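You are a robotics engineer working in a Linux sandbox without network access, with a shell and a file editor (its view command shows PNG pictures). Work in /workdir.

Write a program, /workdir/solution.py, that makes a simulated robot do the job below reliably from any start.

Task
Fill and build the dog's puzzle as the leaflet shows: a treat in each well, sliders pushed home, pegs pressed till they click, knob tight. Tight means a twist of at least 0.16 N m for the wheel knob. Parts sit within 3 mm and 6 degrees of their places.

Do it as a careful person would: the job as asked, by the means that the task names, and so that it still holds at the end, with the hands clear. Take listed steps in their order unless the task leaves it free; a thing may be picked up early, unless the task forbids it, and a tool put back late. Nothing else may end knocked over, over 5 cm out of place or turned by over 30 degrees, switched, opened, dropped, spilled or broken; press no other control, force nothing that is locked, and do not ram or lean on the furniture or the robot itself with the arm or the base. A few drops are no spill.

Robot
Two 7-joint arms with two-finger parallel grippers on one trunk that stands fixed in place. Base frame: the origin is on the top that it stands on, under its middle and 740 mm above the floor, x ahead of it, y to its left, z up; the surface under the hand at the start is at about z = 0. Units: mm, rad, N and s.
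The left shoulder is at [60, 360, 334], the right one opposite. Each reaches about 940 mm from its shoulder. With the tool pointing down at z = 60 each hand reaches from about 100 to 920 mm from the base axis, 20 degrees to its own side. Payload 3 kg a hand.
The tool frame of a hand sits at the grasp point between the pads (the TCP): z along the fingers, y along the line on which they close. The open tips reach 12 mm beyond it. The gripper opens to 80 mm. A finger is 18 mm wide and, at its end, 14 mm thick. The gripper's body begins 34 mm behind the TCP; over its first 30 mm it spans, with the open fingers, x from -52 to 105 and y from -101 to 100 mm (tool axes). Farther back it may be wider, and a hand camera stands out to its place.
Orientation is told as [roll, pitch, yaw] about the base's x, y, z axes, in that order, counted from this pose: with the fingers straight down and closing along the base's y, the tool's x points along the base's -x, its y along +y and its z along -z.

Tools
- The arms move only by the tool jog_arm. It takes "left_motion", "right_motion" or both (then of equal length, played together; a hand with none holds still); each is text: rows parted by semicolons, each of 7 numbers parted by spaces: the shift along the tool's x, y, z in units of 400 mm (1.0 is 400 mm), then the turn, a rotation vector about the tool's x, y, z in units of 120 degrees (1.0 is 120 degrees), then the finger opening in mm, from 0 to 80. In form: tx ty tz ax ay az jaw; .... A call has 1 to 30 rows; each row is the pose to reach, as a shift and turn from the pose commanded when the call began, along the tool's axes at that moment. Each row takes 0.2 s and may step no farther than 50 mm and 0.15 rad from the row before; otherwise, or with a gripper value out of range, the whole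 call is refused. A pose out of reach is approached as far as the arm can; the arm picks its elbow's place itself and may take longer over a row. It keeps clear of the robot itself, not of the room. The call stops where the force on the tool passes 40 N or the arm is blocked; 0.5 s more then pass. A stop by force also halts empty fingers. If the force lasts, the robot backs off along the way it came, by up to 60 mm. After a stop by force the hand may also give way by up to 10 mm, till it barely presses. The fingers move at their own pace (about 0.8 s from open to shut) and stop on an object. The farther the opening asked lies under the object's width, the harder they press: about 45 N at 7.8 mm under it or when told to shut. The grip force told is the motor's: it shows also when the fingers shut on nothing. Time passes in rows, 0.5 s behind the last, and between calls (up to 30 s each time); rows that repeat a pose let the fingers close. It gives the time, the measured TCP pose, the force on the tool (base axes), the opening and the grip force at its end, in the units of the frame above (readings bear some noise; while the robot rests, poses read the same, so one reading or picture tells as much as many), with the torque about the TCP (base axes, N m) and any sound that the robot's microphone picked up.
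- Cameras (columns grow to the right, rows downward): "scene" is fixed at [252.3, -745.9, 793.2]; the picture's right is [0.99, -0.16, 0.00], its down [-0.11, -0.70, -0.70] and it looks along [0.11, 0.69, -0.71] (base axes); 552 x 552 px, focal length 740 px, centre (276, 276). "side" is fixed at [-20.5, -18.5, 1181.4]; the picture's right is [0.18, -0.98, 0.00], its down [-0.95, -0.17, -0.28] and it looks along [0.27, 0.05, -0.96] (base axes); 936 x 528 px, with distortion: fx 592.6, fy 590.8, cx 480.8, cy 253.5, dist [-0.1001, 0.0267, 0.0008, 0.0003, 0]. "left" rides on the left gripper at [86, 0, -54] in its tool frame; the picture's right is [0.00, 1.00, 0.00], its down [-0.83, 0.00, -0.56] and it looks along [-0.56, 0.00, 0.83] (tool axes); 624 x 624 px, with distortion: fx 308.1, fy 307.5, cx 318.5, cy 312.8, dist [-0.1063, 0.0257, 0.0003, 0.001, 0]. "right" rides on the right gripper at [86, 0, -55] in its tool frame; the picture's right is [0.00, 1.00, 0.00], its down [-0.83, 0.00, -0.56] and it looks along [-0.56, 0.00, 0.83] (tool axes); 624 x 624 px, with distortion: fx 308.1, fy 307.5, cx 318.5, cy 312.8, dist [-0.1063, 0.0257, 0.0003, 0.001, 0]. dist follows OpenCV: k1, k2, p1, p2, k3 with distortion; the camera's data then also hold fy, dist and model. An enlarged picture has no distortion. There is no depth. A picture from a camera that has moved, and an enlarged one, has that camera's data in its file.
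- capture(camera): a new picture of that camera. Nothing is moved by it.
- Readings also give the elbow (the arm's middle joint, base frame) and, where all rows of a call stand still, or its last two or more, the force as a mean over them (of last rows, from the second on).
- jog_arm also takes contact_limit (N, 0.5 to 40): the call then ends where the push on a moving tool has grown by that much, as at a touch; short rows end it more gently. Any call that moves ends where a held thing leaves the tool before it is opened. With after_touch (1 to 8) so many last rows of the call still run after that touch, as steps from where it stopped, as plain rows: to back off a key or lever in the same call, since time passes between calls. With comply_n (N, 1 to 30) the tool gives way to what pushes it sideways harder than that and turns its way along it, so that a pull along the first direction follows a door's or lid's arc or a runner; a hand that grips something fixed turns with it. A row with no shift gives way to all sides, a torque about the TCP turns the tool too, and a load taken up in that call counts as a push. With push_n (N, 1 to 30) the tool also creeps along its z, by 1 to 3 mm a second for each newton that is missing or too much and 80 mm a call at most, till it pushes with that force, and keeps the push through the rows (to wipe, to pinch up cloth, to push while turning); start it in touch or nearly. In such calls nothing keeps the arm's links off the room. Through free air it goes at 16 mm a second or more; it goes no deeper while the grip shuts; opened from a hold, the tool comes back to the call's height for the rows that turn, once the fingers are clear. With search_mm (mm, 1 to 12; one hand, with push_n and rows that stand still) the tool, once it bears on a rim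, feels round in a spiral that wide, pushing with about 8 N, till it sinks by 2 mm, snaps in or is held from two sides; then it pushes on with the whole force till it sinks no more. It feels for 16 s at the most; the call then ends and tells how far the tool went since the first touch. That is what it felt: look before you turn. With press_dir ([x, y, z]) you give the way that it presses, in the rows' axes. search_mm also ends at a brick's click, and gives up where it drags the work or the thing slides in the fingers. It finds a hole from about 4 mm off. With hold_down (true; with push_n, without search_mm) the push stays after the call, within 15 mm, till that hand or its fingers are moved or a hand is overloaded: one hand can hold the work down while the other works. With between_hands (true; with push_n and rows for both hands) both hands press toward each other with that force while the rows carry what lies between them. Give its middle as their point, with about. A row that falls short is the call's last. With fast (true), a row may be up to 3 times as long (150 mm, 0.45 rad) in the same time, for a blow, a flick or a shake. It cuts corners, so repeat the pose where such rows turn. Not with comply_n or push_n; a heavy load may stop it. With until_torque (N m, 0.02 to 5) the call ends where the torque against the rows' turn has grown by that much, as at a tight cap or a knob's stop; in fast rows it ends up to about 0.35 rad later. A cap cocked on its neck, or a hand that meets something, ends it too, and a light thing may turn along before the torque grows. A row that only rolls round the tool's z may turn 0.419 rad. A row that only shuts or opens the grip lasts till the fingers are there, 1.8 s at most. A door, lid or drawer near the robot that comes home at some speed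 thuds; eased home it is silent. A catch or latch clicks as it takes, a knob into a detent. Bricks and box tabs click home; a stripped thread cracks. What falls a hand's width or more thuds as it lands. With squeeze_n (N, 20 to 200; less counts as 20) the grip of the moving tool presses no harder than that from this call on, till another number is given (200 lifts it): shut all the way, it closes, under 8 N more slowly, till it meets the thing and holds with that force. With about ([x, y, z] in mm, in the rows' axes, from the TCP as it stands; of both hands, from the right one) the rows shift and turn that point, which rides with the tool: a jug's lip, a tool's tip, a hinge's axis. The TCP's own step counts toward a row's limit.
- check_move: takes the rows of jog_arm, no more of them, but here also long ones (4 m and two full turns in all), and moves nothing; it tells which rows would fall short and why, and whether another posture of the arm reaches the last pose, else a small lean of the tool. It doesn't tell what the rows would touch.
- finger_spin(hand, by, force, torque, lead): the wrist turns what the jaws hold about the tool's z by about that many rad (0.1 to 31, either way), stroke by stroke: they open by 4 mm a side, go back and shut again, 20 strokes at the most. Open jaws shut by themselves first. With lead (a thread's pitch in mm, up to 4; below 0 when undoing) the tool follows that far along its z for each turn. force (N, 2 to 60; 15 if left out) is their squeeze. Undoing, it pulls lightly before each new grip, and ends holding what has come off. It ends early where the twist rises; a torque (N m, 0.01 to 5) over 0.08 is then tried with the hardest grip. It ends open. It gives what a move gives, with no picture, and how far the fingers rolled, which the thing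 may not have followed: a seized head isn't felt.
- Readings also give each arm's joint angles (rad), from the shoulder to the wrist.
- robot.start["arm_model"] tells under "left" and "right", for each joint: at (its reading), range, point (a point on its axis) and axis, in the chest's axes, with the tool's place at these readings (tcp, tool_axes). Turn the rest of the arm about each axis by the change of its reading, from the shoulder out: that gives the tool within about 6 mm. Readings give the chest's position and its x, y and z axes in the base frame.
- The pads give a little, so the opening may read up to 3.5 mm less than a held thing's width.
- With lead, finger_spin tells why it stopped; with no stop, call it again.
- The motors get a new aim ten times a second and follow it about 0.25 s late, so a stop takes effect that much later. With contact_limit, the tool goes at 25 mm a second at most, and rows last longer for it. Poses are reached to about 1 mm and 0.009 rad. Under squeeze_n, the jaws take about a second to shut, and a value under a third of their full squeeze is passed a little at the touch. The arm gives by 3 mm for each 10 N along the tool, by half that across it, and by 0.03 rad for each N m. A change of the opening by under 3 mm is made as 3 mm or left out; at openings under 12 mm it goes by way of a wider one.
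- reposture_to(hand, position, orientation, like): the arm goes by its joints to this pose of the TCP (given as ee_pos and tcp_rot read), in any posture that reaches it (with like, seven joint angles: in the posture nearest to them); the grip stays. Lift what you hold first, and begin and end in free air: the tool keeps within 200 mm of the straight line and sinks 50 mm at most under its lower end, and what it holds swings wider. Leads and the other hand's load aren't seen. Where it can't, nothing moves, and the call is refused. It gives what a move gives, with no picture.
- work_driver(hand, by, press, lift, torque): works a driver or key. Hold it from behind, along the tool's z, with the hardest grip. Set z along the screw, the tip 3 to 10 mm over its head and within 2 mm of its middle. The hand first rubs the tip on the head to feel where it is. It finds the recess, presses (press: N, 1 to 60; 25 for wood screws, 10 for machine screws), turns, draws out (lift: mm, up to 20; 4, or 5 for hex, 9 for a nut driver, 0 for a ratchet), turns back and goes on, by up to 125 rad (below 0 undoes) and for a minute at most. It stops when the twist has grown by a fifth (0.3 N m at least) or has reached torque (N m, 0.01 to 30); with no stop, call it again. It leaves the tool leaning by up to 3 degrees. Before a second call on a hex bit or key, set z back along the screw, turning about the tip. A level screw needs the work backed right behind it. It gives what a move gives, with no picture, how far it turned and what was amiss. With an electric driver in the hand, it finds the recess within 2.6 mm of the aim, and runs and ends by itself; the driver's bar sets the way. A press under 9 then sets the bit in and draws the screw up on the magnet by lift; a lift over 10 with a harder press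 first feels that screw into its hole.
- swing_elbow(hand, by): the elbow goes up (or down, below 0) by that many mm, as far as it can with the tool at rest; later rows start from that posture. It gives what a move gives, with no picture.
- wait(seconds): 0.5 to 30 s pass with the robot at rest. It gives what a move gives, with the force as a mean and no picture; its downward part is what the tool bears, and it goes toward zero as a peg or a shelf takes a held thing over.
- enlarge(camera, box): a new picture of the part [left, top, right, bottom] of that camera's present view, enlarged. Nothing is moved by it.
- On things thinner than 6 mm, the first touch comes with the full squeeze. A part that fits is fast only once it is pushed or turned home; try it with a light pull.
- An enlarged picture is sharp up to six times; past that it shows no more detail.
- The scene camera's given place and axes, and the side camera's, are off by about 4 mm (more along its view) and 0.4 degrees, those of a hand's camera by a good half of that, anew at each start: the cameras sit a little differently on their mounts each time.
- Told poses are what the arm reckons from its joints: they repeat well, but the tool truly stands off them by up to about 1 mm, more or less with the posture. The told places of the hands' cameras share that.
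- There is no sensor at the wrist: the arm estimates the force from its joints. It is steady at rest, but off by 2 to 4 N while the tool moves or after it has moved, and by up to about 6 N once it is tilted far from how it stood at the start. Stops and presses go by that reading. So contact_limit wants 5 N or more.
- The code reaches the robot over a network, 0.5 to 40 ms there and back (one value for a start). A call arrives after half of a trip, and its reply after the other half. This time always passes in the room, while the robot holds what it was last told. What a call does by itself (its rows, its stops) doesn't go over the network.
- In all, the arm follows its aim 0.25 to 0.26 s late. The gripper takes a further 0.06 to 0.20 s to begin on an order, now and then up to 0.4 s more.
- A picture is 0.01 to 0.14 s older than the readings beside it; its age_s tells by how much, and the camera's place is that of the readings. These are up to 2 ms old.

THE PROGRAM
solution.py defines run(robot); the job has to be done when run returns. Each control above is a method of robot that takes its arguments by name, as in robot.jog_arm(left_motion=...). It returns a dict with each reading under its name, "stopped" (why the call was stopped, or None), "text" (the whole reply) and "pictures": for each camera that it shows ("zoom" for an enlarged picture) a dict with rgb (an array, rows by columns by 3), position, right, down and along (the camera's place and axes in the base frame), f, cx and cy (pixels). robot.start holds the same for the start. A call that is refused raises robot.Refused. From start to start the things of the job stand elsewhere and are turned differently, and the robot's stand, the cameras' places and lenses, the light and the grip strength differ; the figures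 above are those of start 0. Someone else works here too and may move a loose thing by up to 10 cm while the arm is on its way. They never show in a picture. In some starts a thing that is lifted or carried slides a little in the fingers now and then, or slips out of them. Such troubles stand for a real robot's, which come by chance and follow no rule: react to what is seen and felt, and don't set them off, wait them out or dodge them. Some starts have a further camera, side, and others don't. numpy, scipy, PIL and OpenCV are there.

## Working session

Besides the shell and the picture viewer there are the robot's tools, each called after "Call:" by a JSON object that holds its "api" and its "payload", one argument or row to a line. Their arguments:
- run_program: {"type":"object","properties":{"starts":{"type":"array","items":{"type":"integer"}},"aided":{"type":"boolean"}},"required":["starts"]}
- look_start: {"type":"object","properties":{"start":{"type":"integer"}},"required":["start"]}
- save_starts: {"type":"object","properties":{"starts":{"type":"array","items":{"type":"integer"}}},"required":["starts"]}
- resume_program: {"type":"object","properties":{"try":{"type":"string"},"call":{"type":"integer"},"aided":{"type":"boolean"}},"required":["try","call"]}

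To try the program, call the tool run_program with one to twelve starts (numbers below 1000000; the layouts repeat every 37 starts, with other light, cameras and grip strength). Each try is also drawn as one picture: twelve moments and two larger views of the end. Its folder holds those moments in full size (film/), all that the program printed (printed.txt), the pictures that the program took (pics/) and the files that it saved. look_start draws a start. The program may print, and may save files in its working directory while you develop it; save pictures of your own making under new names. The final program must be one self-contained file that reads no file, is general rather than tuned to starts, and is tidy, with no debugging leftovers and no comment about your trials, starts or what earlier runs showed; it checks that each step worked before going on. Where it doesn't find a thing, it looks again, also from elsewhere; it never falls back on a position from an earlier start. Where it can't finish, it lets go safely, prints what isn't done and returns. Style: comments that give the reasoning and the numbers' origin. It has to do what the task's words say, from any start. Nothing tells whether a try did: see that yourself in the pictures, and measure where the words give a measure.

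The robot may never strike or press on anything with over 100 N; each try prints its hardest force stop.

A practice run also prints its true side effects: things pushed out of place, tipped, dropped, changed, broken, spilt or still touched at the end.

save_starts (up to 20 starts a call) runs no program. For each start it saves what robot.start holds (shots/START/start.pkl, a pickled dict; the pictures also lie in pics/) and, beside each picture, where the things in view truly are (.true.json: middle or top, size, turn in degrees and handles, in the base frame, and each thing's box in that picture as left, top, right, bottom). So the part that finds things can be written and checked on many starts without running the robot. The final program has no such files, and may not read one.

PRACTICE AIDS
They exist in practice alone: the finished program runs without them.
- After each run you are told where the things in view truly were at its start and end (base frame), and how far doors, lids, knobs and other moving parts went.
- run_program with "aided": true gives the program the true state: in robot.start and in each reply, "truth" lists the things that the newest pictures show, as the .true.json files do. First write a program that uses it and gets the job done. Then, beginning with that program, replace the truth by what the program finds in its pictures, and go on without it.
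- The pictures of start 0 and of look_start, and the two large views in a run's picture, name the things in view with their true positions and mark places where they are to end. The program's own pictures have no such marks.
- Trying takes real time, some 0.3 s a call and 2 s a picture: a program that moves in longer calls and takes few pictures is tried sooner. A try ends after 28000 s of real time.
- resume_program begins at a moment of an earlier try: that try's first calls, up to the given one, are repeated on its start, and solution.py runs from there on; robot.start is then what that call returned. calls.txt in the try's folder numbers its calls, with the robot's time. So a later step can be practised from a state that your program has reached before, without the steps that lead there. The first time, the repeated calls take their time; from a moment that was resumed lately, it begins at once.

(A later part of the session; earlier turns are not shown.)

View /workdir/tmp/m1.png

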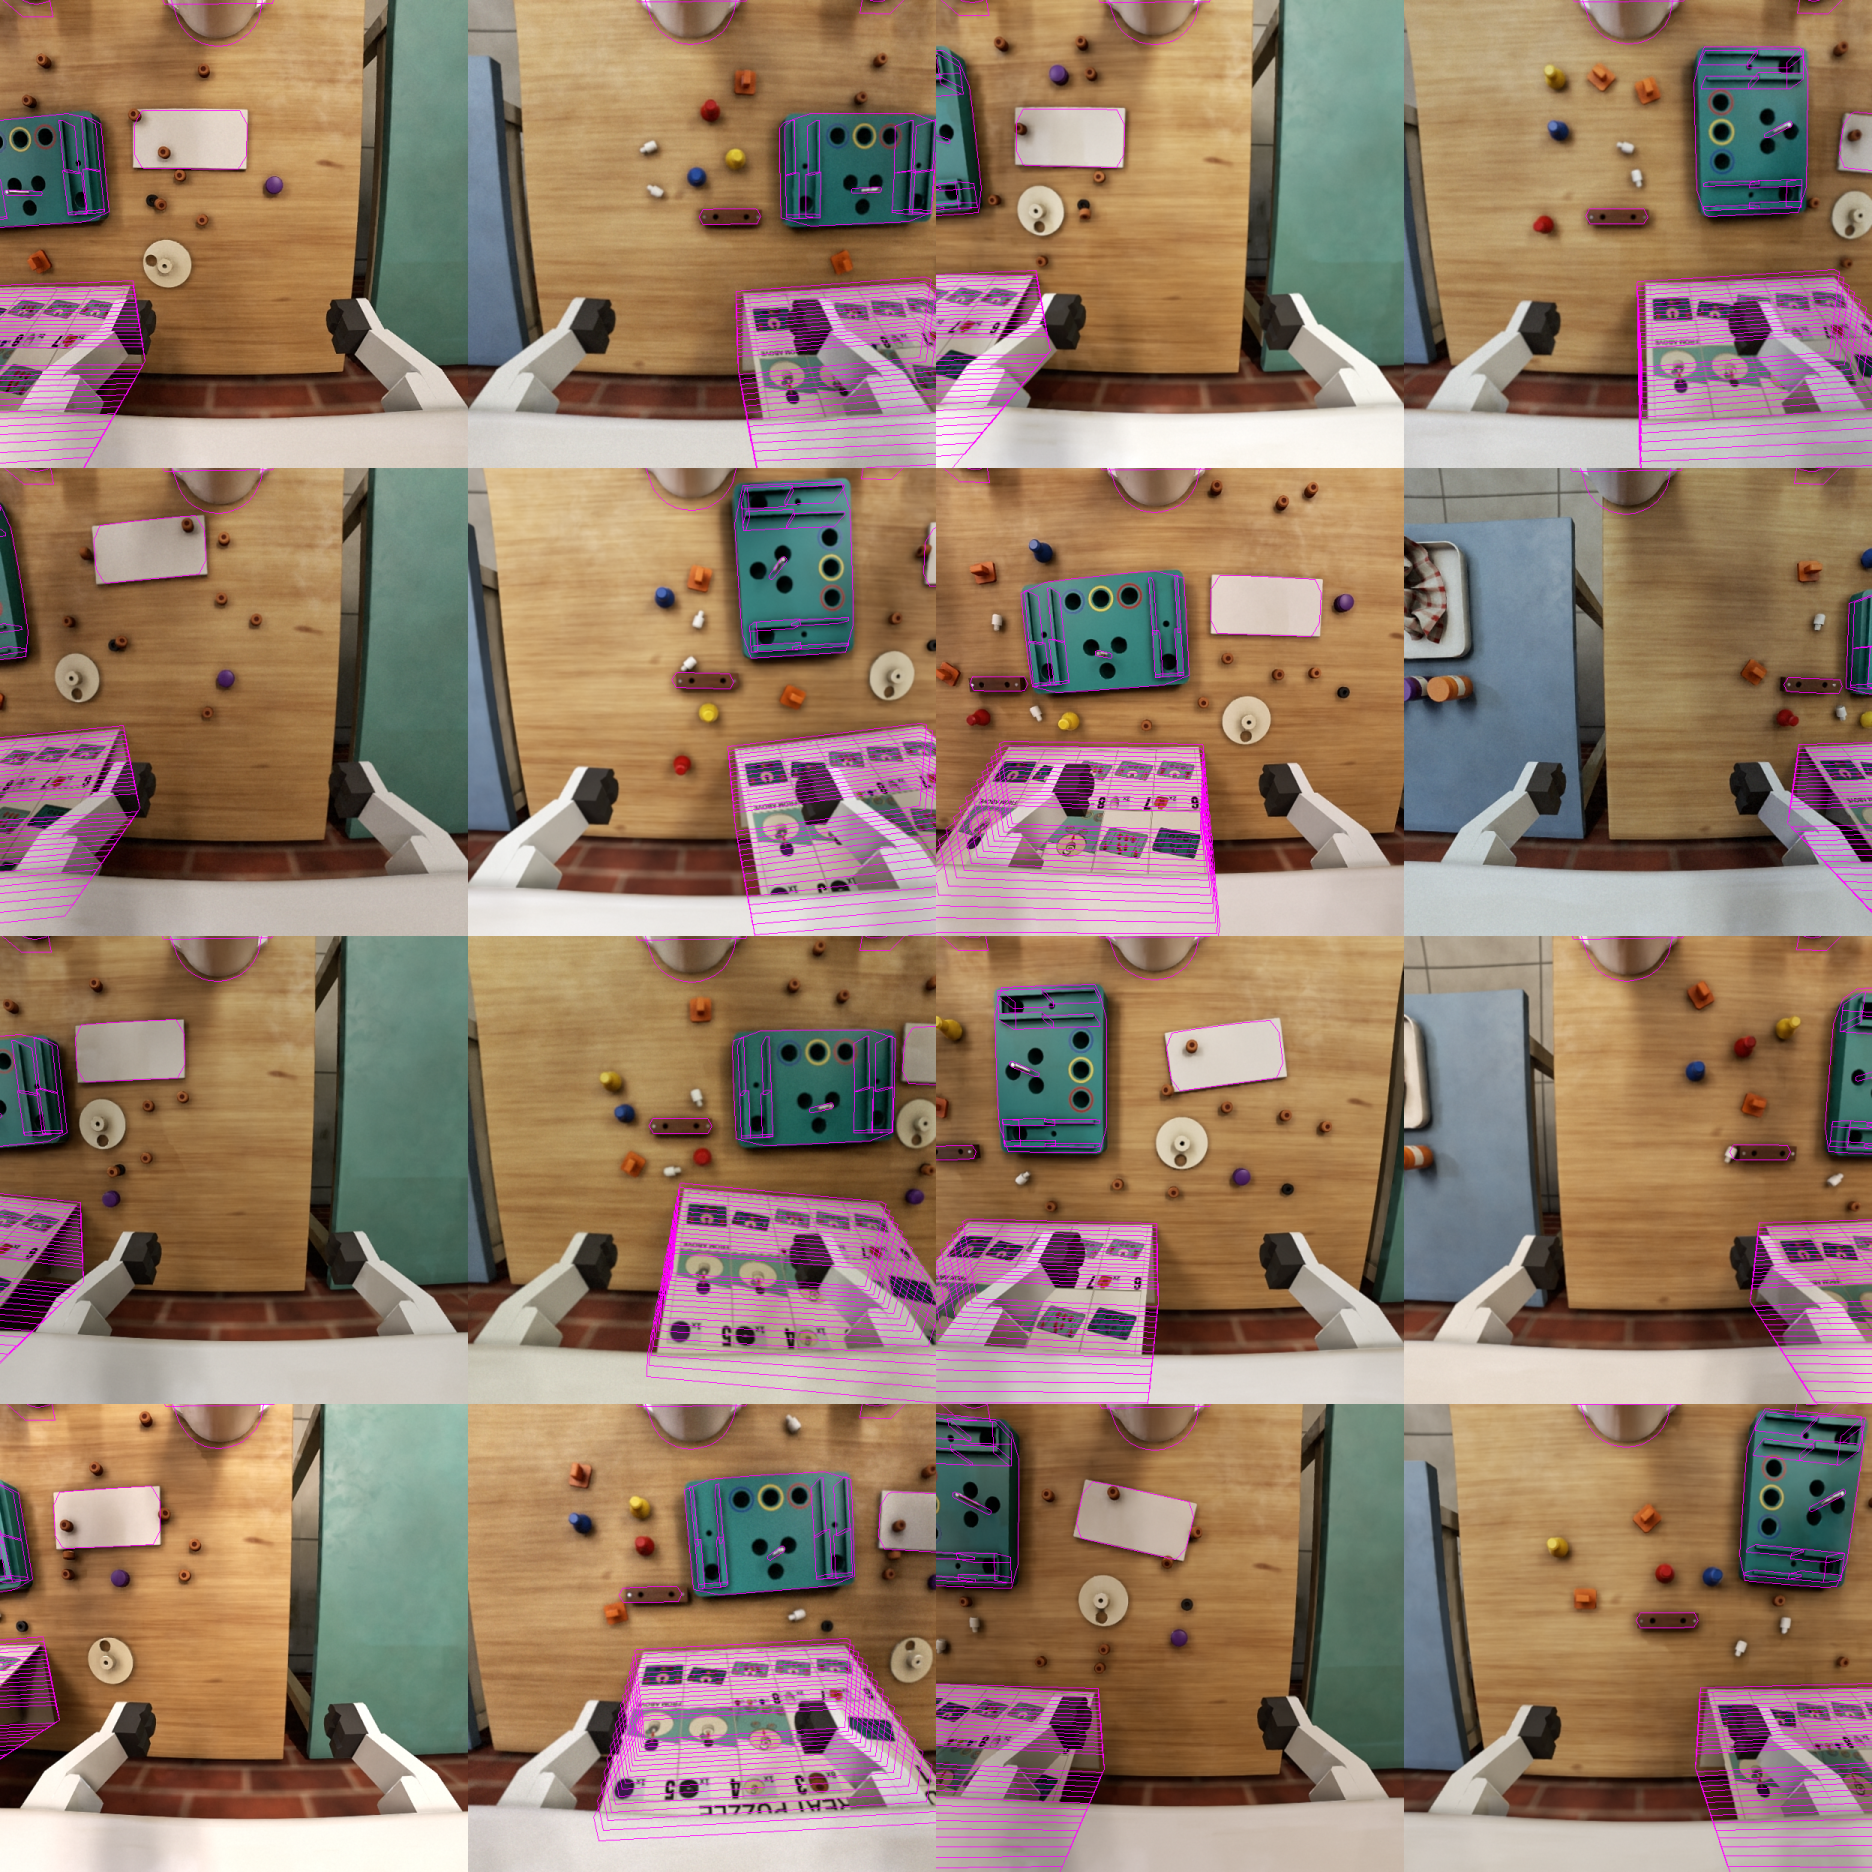

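```bash
cd /workdir && grep -n -B6 -A6 "finger_spin" dev/x*.py | cut -c1-230 | head -90; grep -l "rolled" runs/*/log.txt runs/*/printed.txt; grep -h -B3 -A3 "rolled" runs/01[2-5]*/log.txt | cut -c1-250 | head -60
```

```text
dev/x2.py-71-                poses=[(A.p,down(1.7-0.41*i),0) for i in range(1,12)]
dev/x2.py-72-                r=A.play(poses,push_n=4,until_torque=0.25); A.show('turn'); txt(r); tru(b,name); tru(b,'board')
dev/x2.py-73-                if r['stopped']: break
dev/x2.py-74-                y=1.7-0.41*11
dev/x2.py-75-                poses=[(A.p,A.R,42)]+[(A.p,down(y+0.41*i),42) for i in range(1,12)]
dev/x2.py-76-                r=A.play(poses); A.show('back')
dev/x2.py:77:            r=b.call('finger_spin',hand='left',by=1.0,force=15,torque=0.3,lead=1.25); A.sync(); A.show('spin'); txt(r)
dev/x2.py-78-        A.go(jaw=op,hold=1); A.go([*A.p[:2],140]); A.sync()
dev/x2.py-79-def run(robot):
dev/x2.py-80-    sys.stdout=open('log.txt','w',buffering=1)
dev/x2.py-81-    b=Bot(robot); k=round(robot.start['left_ee_pos'][0])
dev/x2.py-82-    if k==515: peg(b,50)
dev/x2.py-83-    if k==582: peg(b,-28)
runs/014_start111/log.txt
runs/007_start0/printed.txt
turn left t 94.1 pos [424.9, 20.2, 83.5] err [0. 0. 0.] rot [0.0, 0.0, -2.815] F [0.9, 0.3, 0.5] T [0.01, 0.04, 0.27] gap 32.2 24.9 stop stopped in row 11 (left hand): the torque grew by the amount asked; the com
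   truth puzzle board [385.0, 20.0, 37.0] -90.0 0
spin left t 100.1 pos [425.0, 20.5, 83.3] err [0. 0. 0.] rot [-0.003, 0.0, 2.471] F [0.3, -0.1, 0.8] T [-0.01, 0.02, 0.0] gap 49.3 0.1 stop 
   >> fingers rolled: 0.995 | strokes: 1
```

```bash
cd /workdir && grep -n -B8 -A5 "finger_spin" runs/007_start0/solution.py | cut -c1-200; grep -B4 -A3 "rolled" runs/007_start0/printed.txt | cut -c1-250 | head -50; grep -h ">>" runs/016_start0/log.txt runs/016_start74/log.txt runs/016_start111/log.txt | cut -c1-420 | sort | uniq | head -30; grep -h -i "fall short\|reached" runs/016_start111/log.txt | cut -c1-600
```

```text
91-    K=[595,396.5]
92-    A.go([*K,130],down(math.pi/2),jaw=55); A.go([*K,30]); A.go([*K,15],step=5); A.go(jaw=0,squeeze_n=20); A.show('k'); A.go(jaw=55); A.go([*K,60])
93-    A.go(R=down(0)); A.go([*K,30]); A.go([*K,15],step=5); A.go(jaw=0,squeeze_n=30); A.show('k'); A.go([*K,130]); p=b.pic('left'); zoomat(b,'left',A.p+[0,0,-5],75,p); tru(b,'knob')
94-    A.go([*P,130]); A.go([*P,100],hold=1);  p=b.pic('left'); zoomat(b,'left',A.p+[0,0,-15],80,p)
95-    r=A.go([*P,70],step=1,contact_limit=5); A.show('knob down'); txt(r); tru(b,'knob')
96-    p=b.pic('left'); zoomat(b,'left',A.p+[0,0,-15],80,p)
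97-    r=A.go(hold=4,push_n=6); A.show('push'); txt(r)
98-    for k in range(4):
99:        r=b.call('finger_spin',hand='left',by=25,force=15,torque=0.2,lead=1.25); A.sync(); A.show('spin'); txt(r); tru(b,'wheel')
100-        b.pic('left')
   >> stops so far: 1, the hardest at 40 N | stopped in row 14 (left hand): the force on the tool changed by as much as was asked; the commanded pose now lies on the row's line, as far along as the tool got
push left t 158.3 pos [426.8, 19.6, 88.9] err [0. 0. 0.] rot [0.004, -0.007, -0.002] F [1.2, 1.9, 5.7] T [-0.13, -0.11, 0.18] gap 32.4 26.2 stop None
   >> stops so far: 1, the hardest at 40 N
spin left t 227.1 pos [426.2, 20.8, 83.0] err [0. 0. 0.] rot [-0.018, 0.004, 1.381] F [-0.9, 1.1, 0.0] T [-0.16, -0.14, 0.1] gap 50.1 0.0 stop None
   >> stops so far: 1, the hardest at 40 N | fingers rolled: 20.595 | strokes: 7
   truth window wheel [427.0, 22.0, 42.0] -89.0 0
   truth wheel collar [426.0, 21.0, 58.0] -66.0 0
spin left t 291.7 pos [425.7, 21.6, 81.7] err [0. 0. 0.] rot [0.004, 0.009, 1.536] F [-1.0, -0.1, 0.4] T [0.01, -0.21, 0.11] gap 49.1 0.0 stop None
   >> stops so far: 1, the hardest at 40 N | fingers rolled: 15.533 | strokes: 6
   truth window wheel [426.0, 22.0, 42.0] -89.0 0
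   truth wheel collar [426.0, 22.0, 58.0] -66.0 0
spin left t 316.1 pos [425.6, 21.7, 81.0] err [0. 0. 0.] rot [0.005, -0.004, -2.958] F [-0.7, 0.4, -0.8] T [-0.19, -0.1, 0.13] gap 49.1 0.0 stop the twist at the wrist rose to the torque asked for
   >> stops so far: 1, the hardest at 40 N | fingers rolled: 1.117 | strokes: 3 | stopped: the twist at the wrist rose to the torque asked for
   truth window wheel [426.0, 22.0, 42.0] -89.0 0
   truth wheel collar [426.0, 22.0, 58.0] -66.0 0
spin left t 329.1 pos [425.9, 21.7, 80.9] err [0. 0. 0.] rot [0.003, -0.003, -2.981] F [-1.1, 0.7, 0.1] T [-0.17, -0.09, 0.09] gap 49.1 0.1 stop the twist at the wrist rose to the torque asked for
   >> stops so far: 1, the hardest at 40 N | fingers rolled: 0.0 | strokes: 2 | stopped: the twist at the wrist rose to the torque asked for
   truth window wheel [426.0, 22.0, 42.0] -89.0 0
   truth wheel collar [426.0, 22.0, 58.0] -66.0 0
   >> heard: snap
   >> left hand out of reach, approached as far as the arm can: row 3 (row 3: the arm would meet the robot's body; short by 3.0 mm and 0.0 rad)
   >> left hand out of reach, approached as far as the arm can: row 3 (row 3: the arm would meet the robot's body; short by 8.0 mm and 0.0 rad)
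   >> right hand out of reach, approached as far as the arm can: row 1
   >> stopped in row 11 (right hand): the force on the tool changed by as much as was asked; the commanded pose now lies on the row's line, as far along as the tool got
   >> stopped in row 8 (right hand): the force on the tool changed by as much as was asked; the commanded pose now lies on the row's line, as far along as the tool got
   >> stops so far: 1, the hardest at 40 N | stopped in row 4 (right hand): the force on the tool passed its limit at 40 N (the readings are from after the stop); the commanded pose is now the measured one
   >> stops so far: 2, the hardest at 40 N | stopped in row 3 (right hand): the force on the tool passed its limit at 40 N (the readings are from after the stop); the commanded pose is now the measured one
   >> stops so far: 3, the hardest at 40 N | stopped in row 6 (right hand): the force on the tool passed its limit at 40 N (the readings are from after the stop); the commanded pose is now the measured one
   >> stops so far: 4, the hardest at 40 N | stopped in row 3 (right hand): the force on the tool passed its limit at 40 N (the readings are from after the stop); the commanded pose is now the measured one
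   >> stops so far: 5, the hardest at 40 N | stopped in row 3 (right hand): the force on the tool passed its limit at 40 N (the readings are from after the stop); the commanded pose is now the measured one
   >> stops so far: 6, the hardest at 40 N | stopped in row 4 (right hand): the force on the tool passed its limit at 40 N (the readings are from after the stop); the commanded pose is now the measured one
   >> stops so far: 7, the hardest at 40 N
   >> the right tool went since the first touch: [-1.0, -4.1, -7.0] | stopped in row 2 (right hand): it sank and bears again, or is held from two sides; the commanded pose is now the measured one
   >> the right tool went since the first touch: [0.0, -2.4, -7.0] | stopped in row 2 (right hand): it sank and bears again, or is held from two sides; the commanded pose is now the measured one
   >> the right tool went since the first touch: [0.7, -2.0, -6.9] | stops so far: 7, the hardest at 40 N | stopped in row 2 (right hand): it sank and bears again, or is held from two sides; the commanded pose is now the measured one
left hand would fall short: row 2, 3 (row 2: the arm would meet the robot's body; short by 8.0 mm and 0.0 rad; no clear posture reaches the last pose from here; it does with the tool turned by [0.07, 0.209, 0.122] rad about the base axes)
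left hand would fall short: row 2, 3 (row 2: the arm would meet the robot's body; short by 19.0 mm and 0.0 rad; no clear posture reaches the last pose from here; it does with the tool turned by [-0.105, 0.209, 0.14] rad about the base axes)
```

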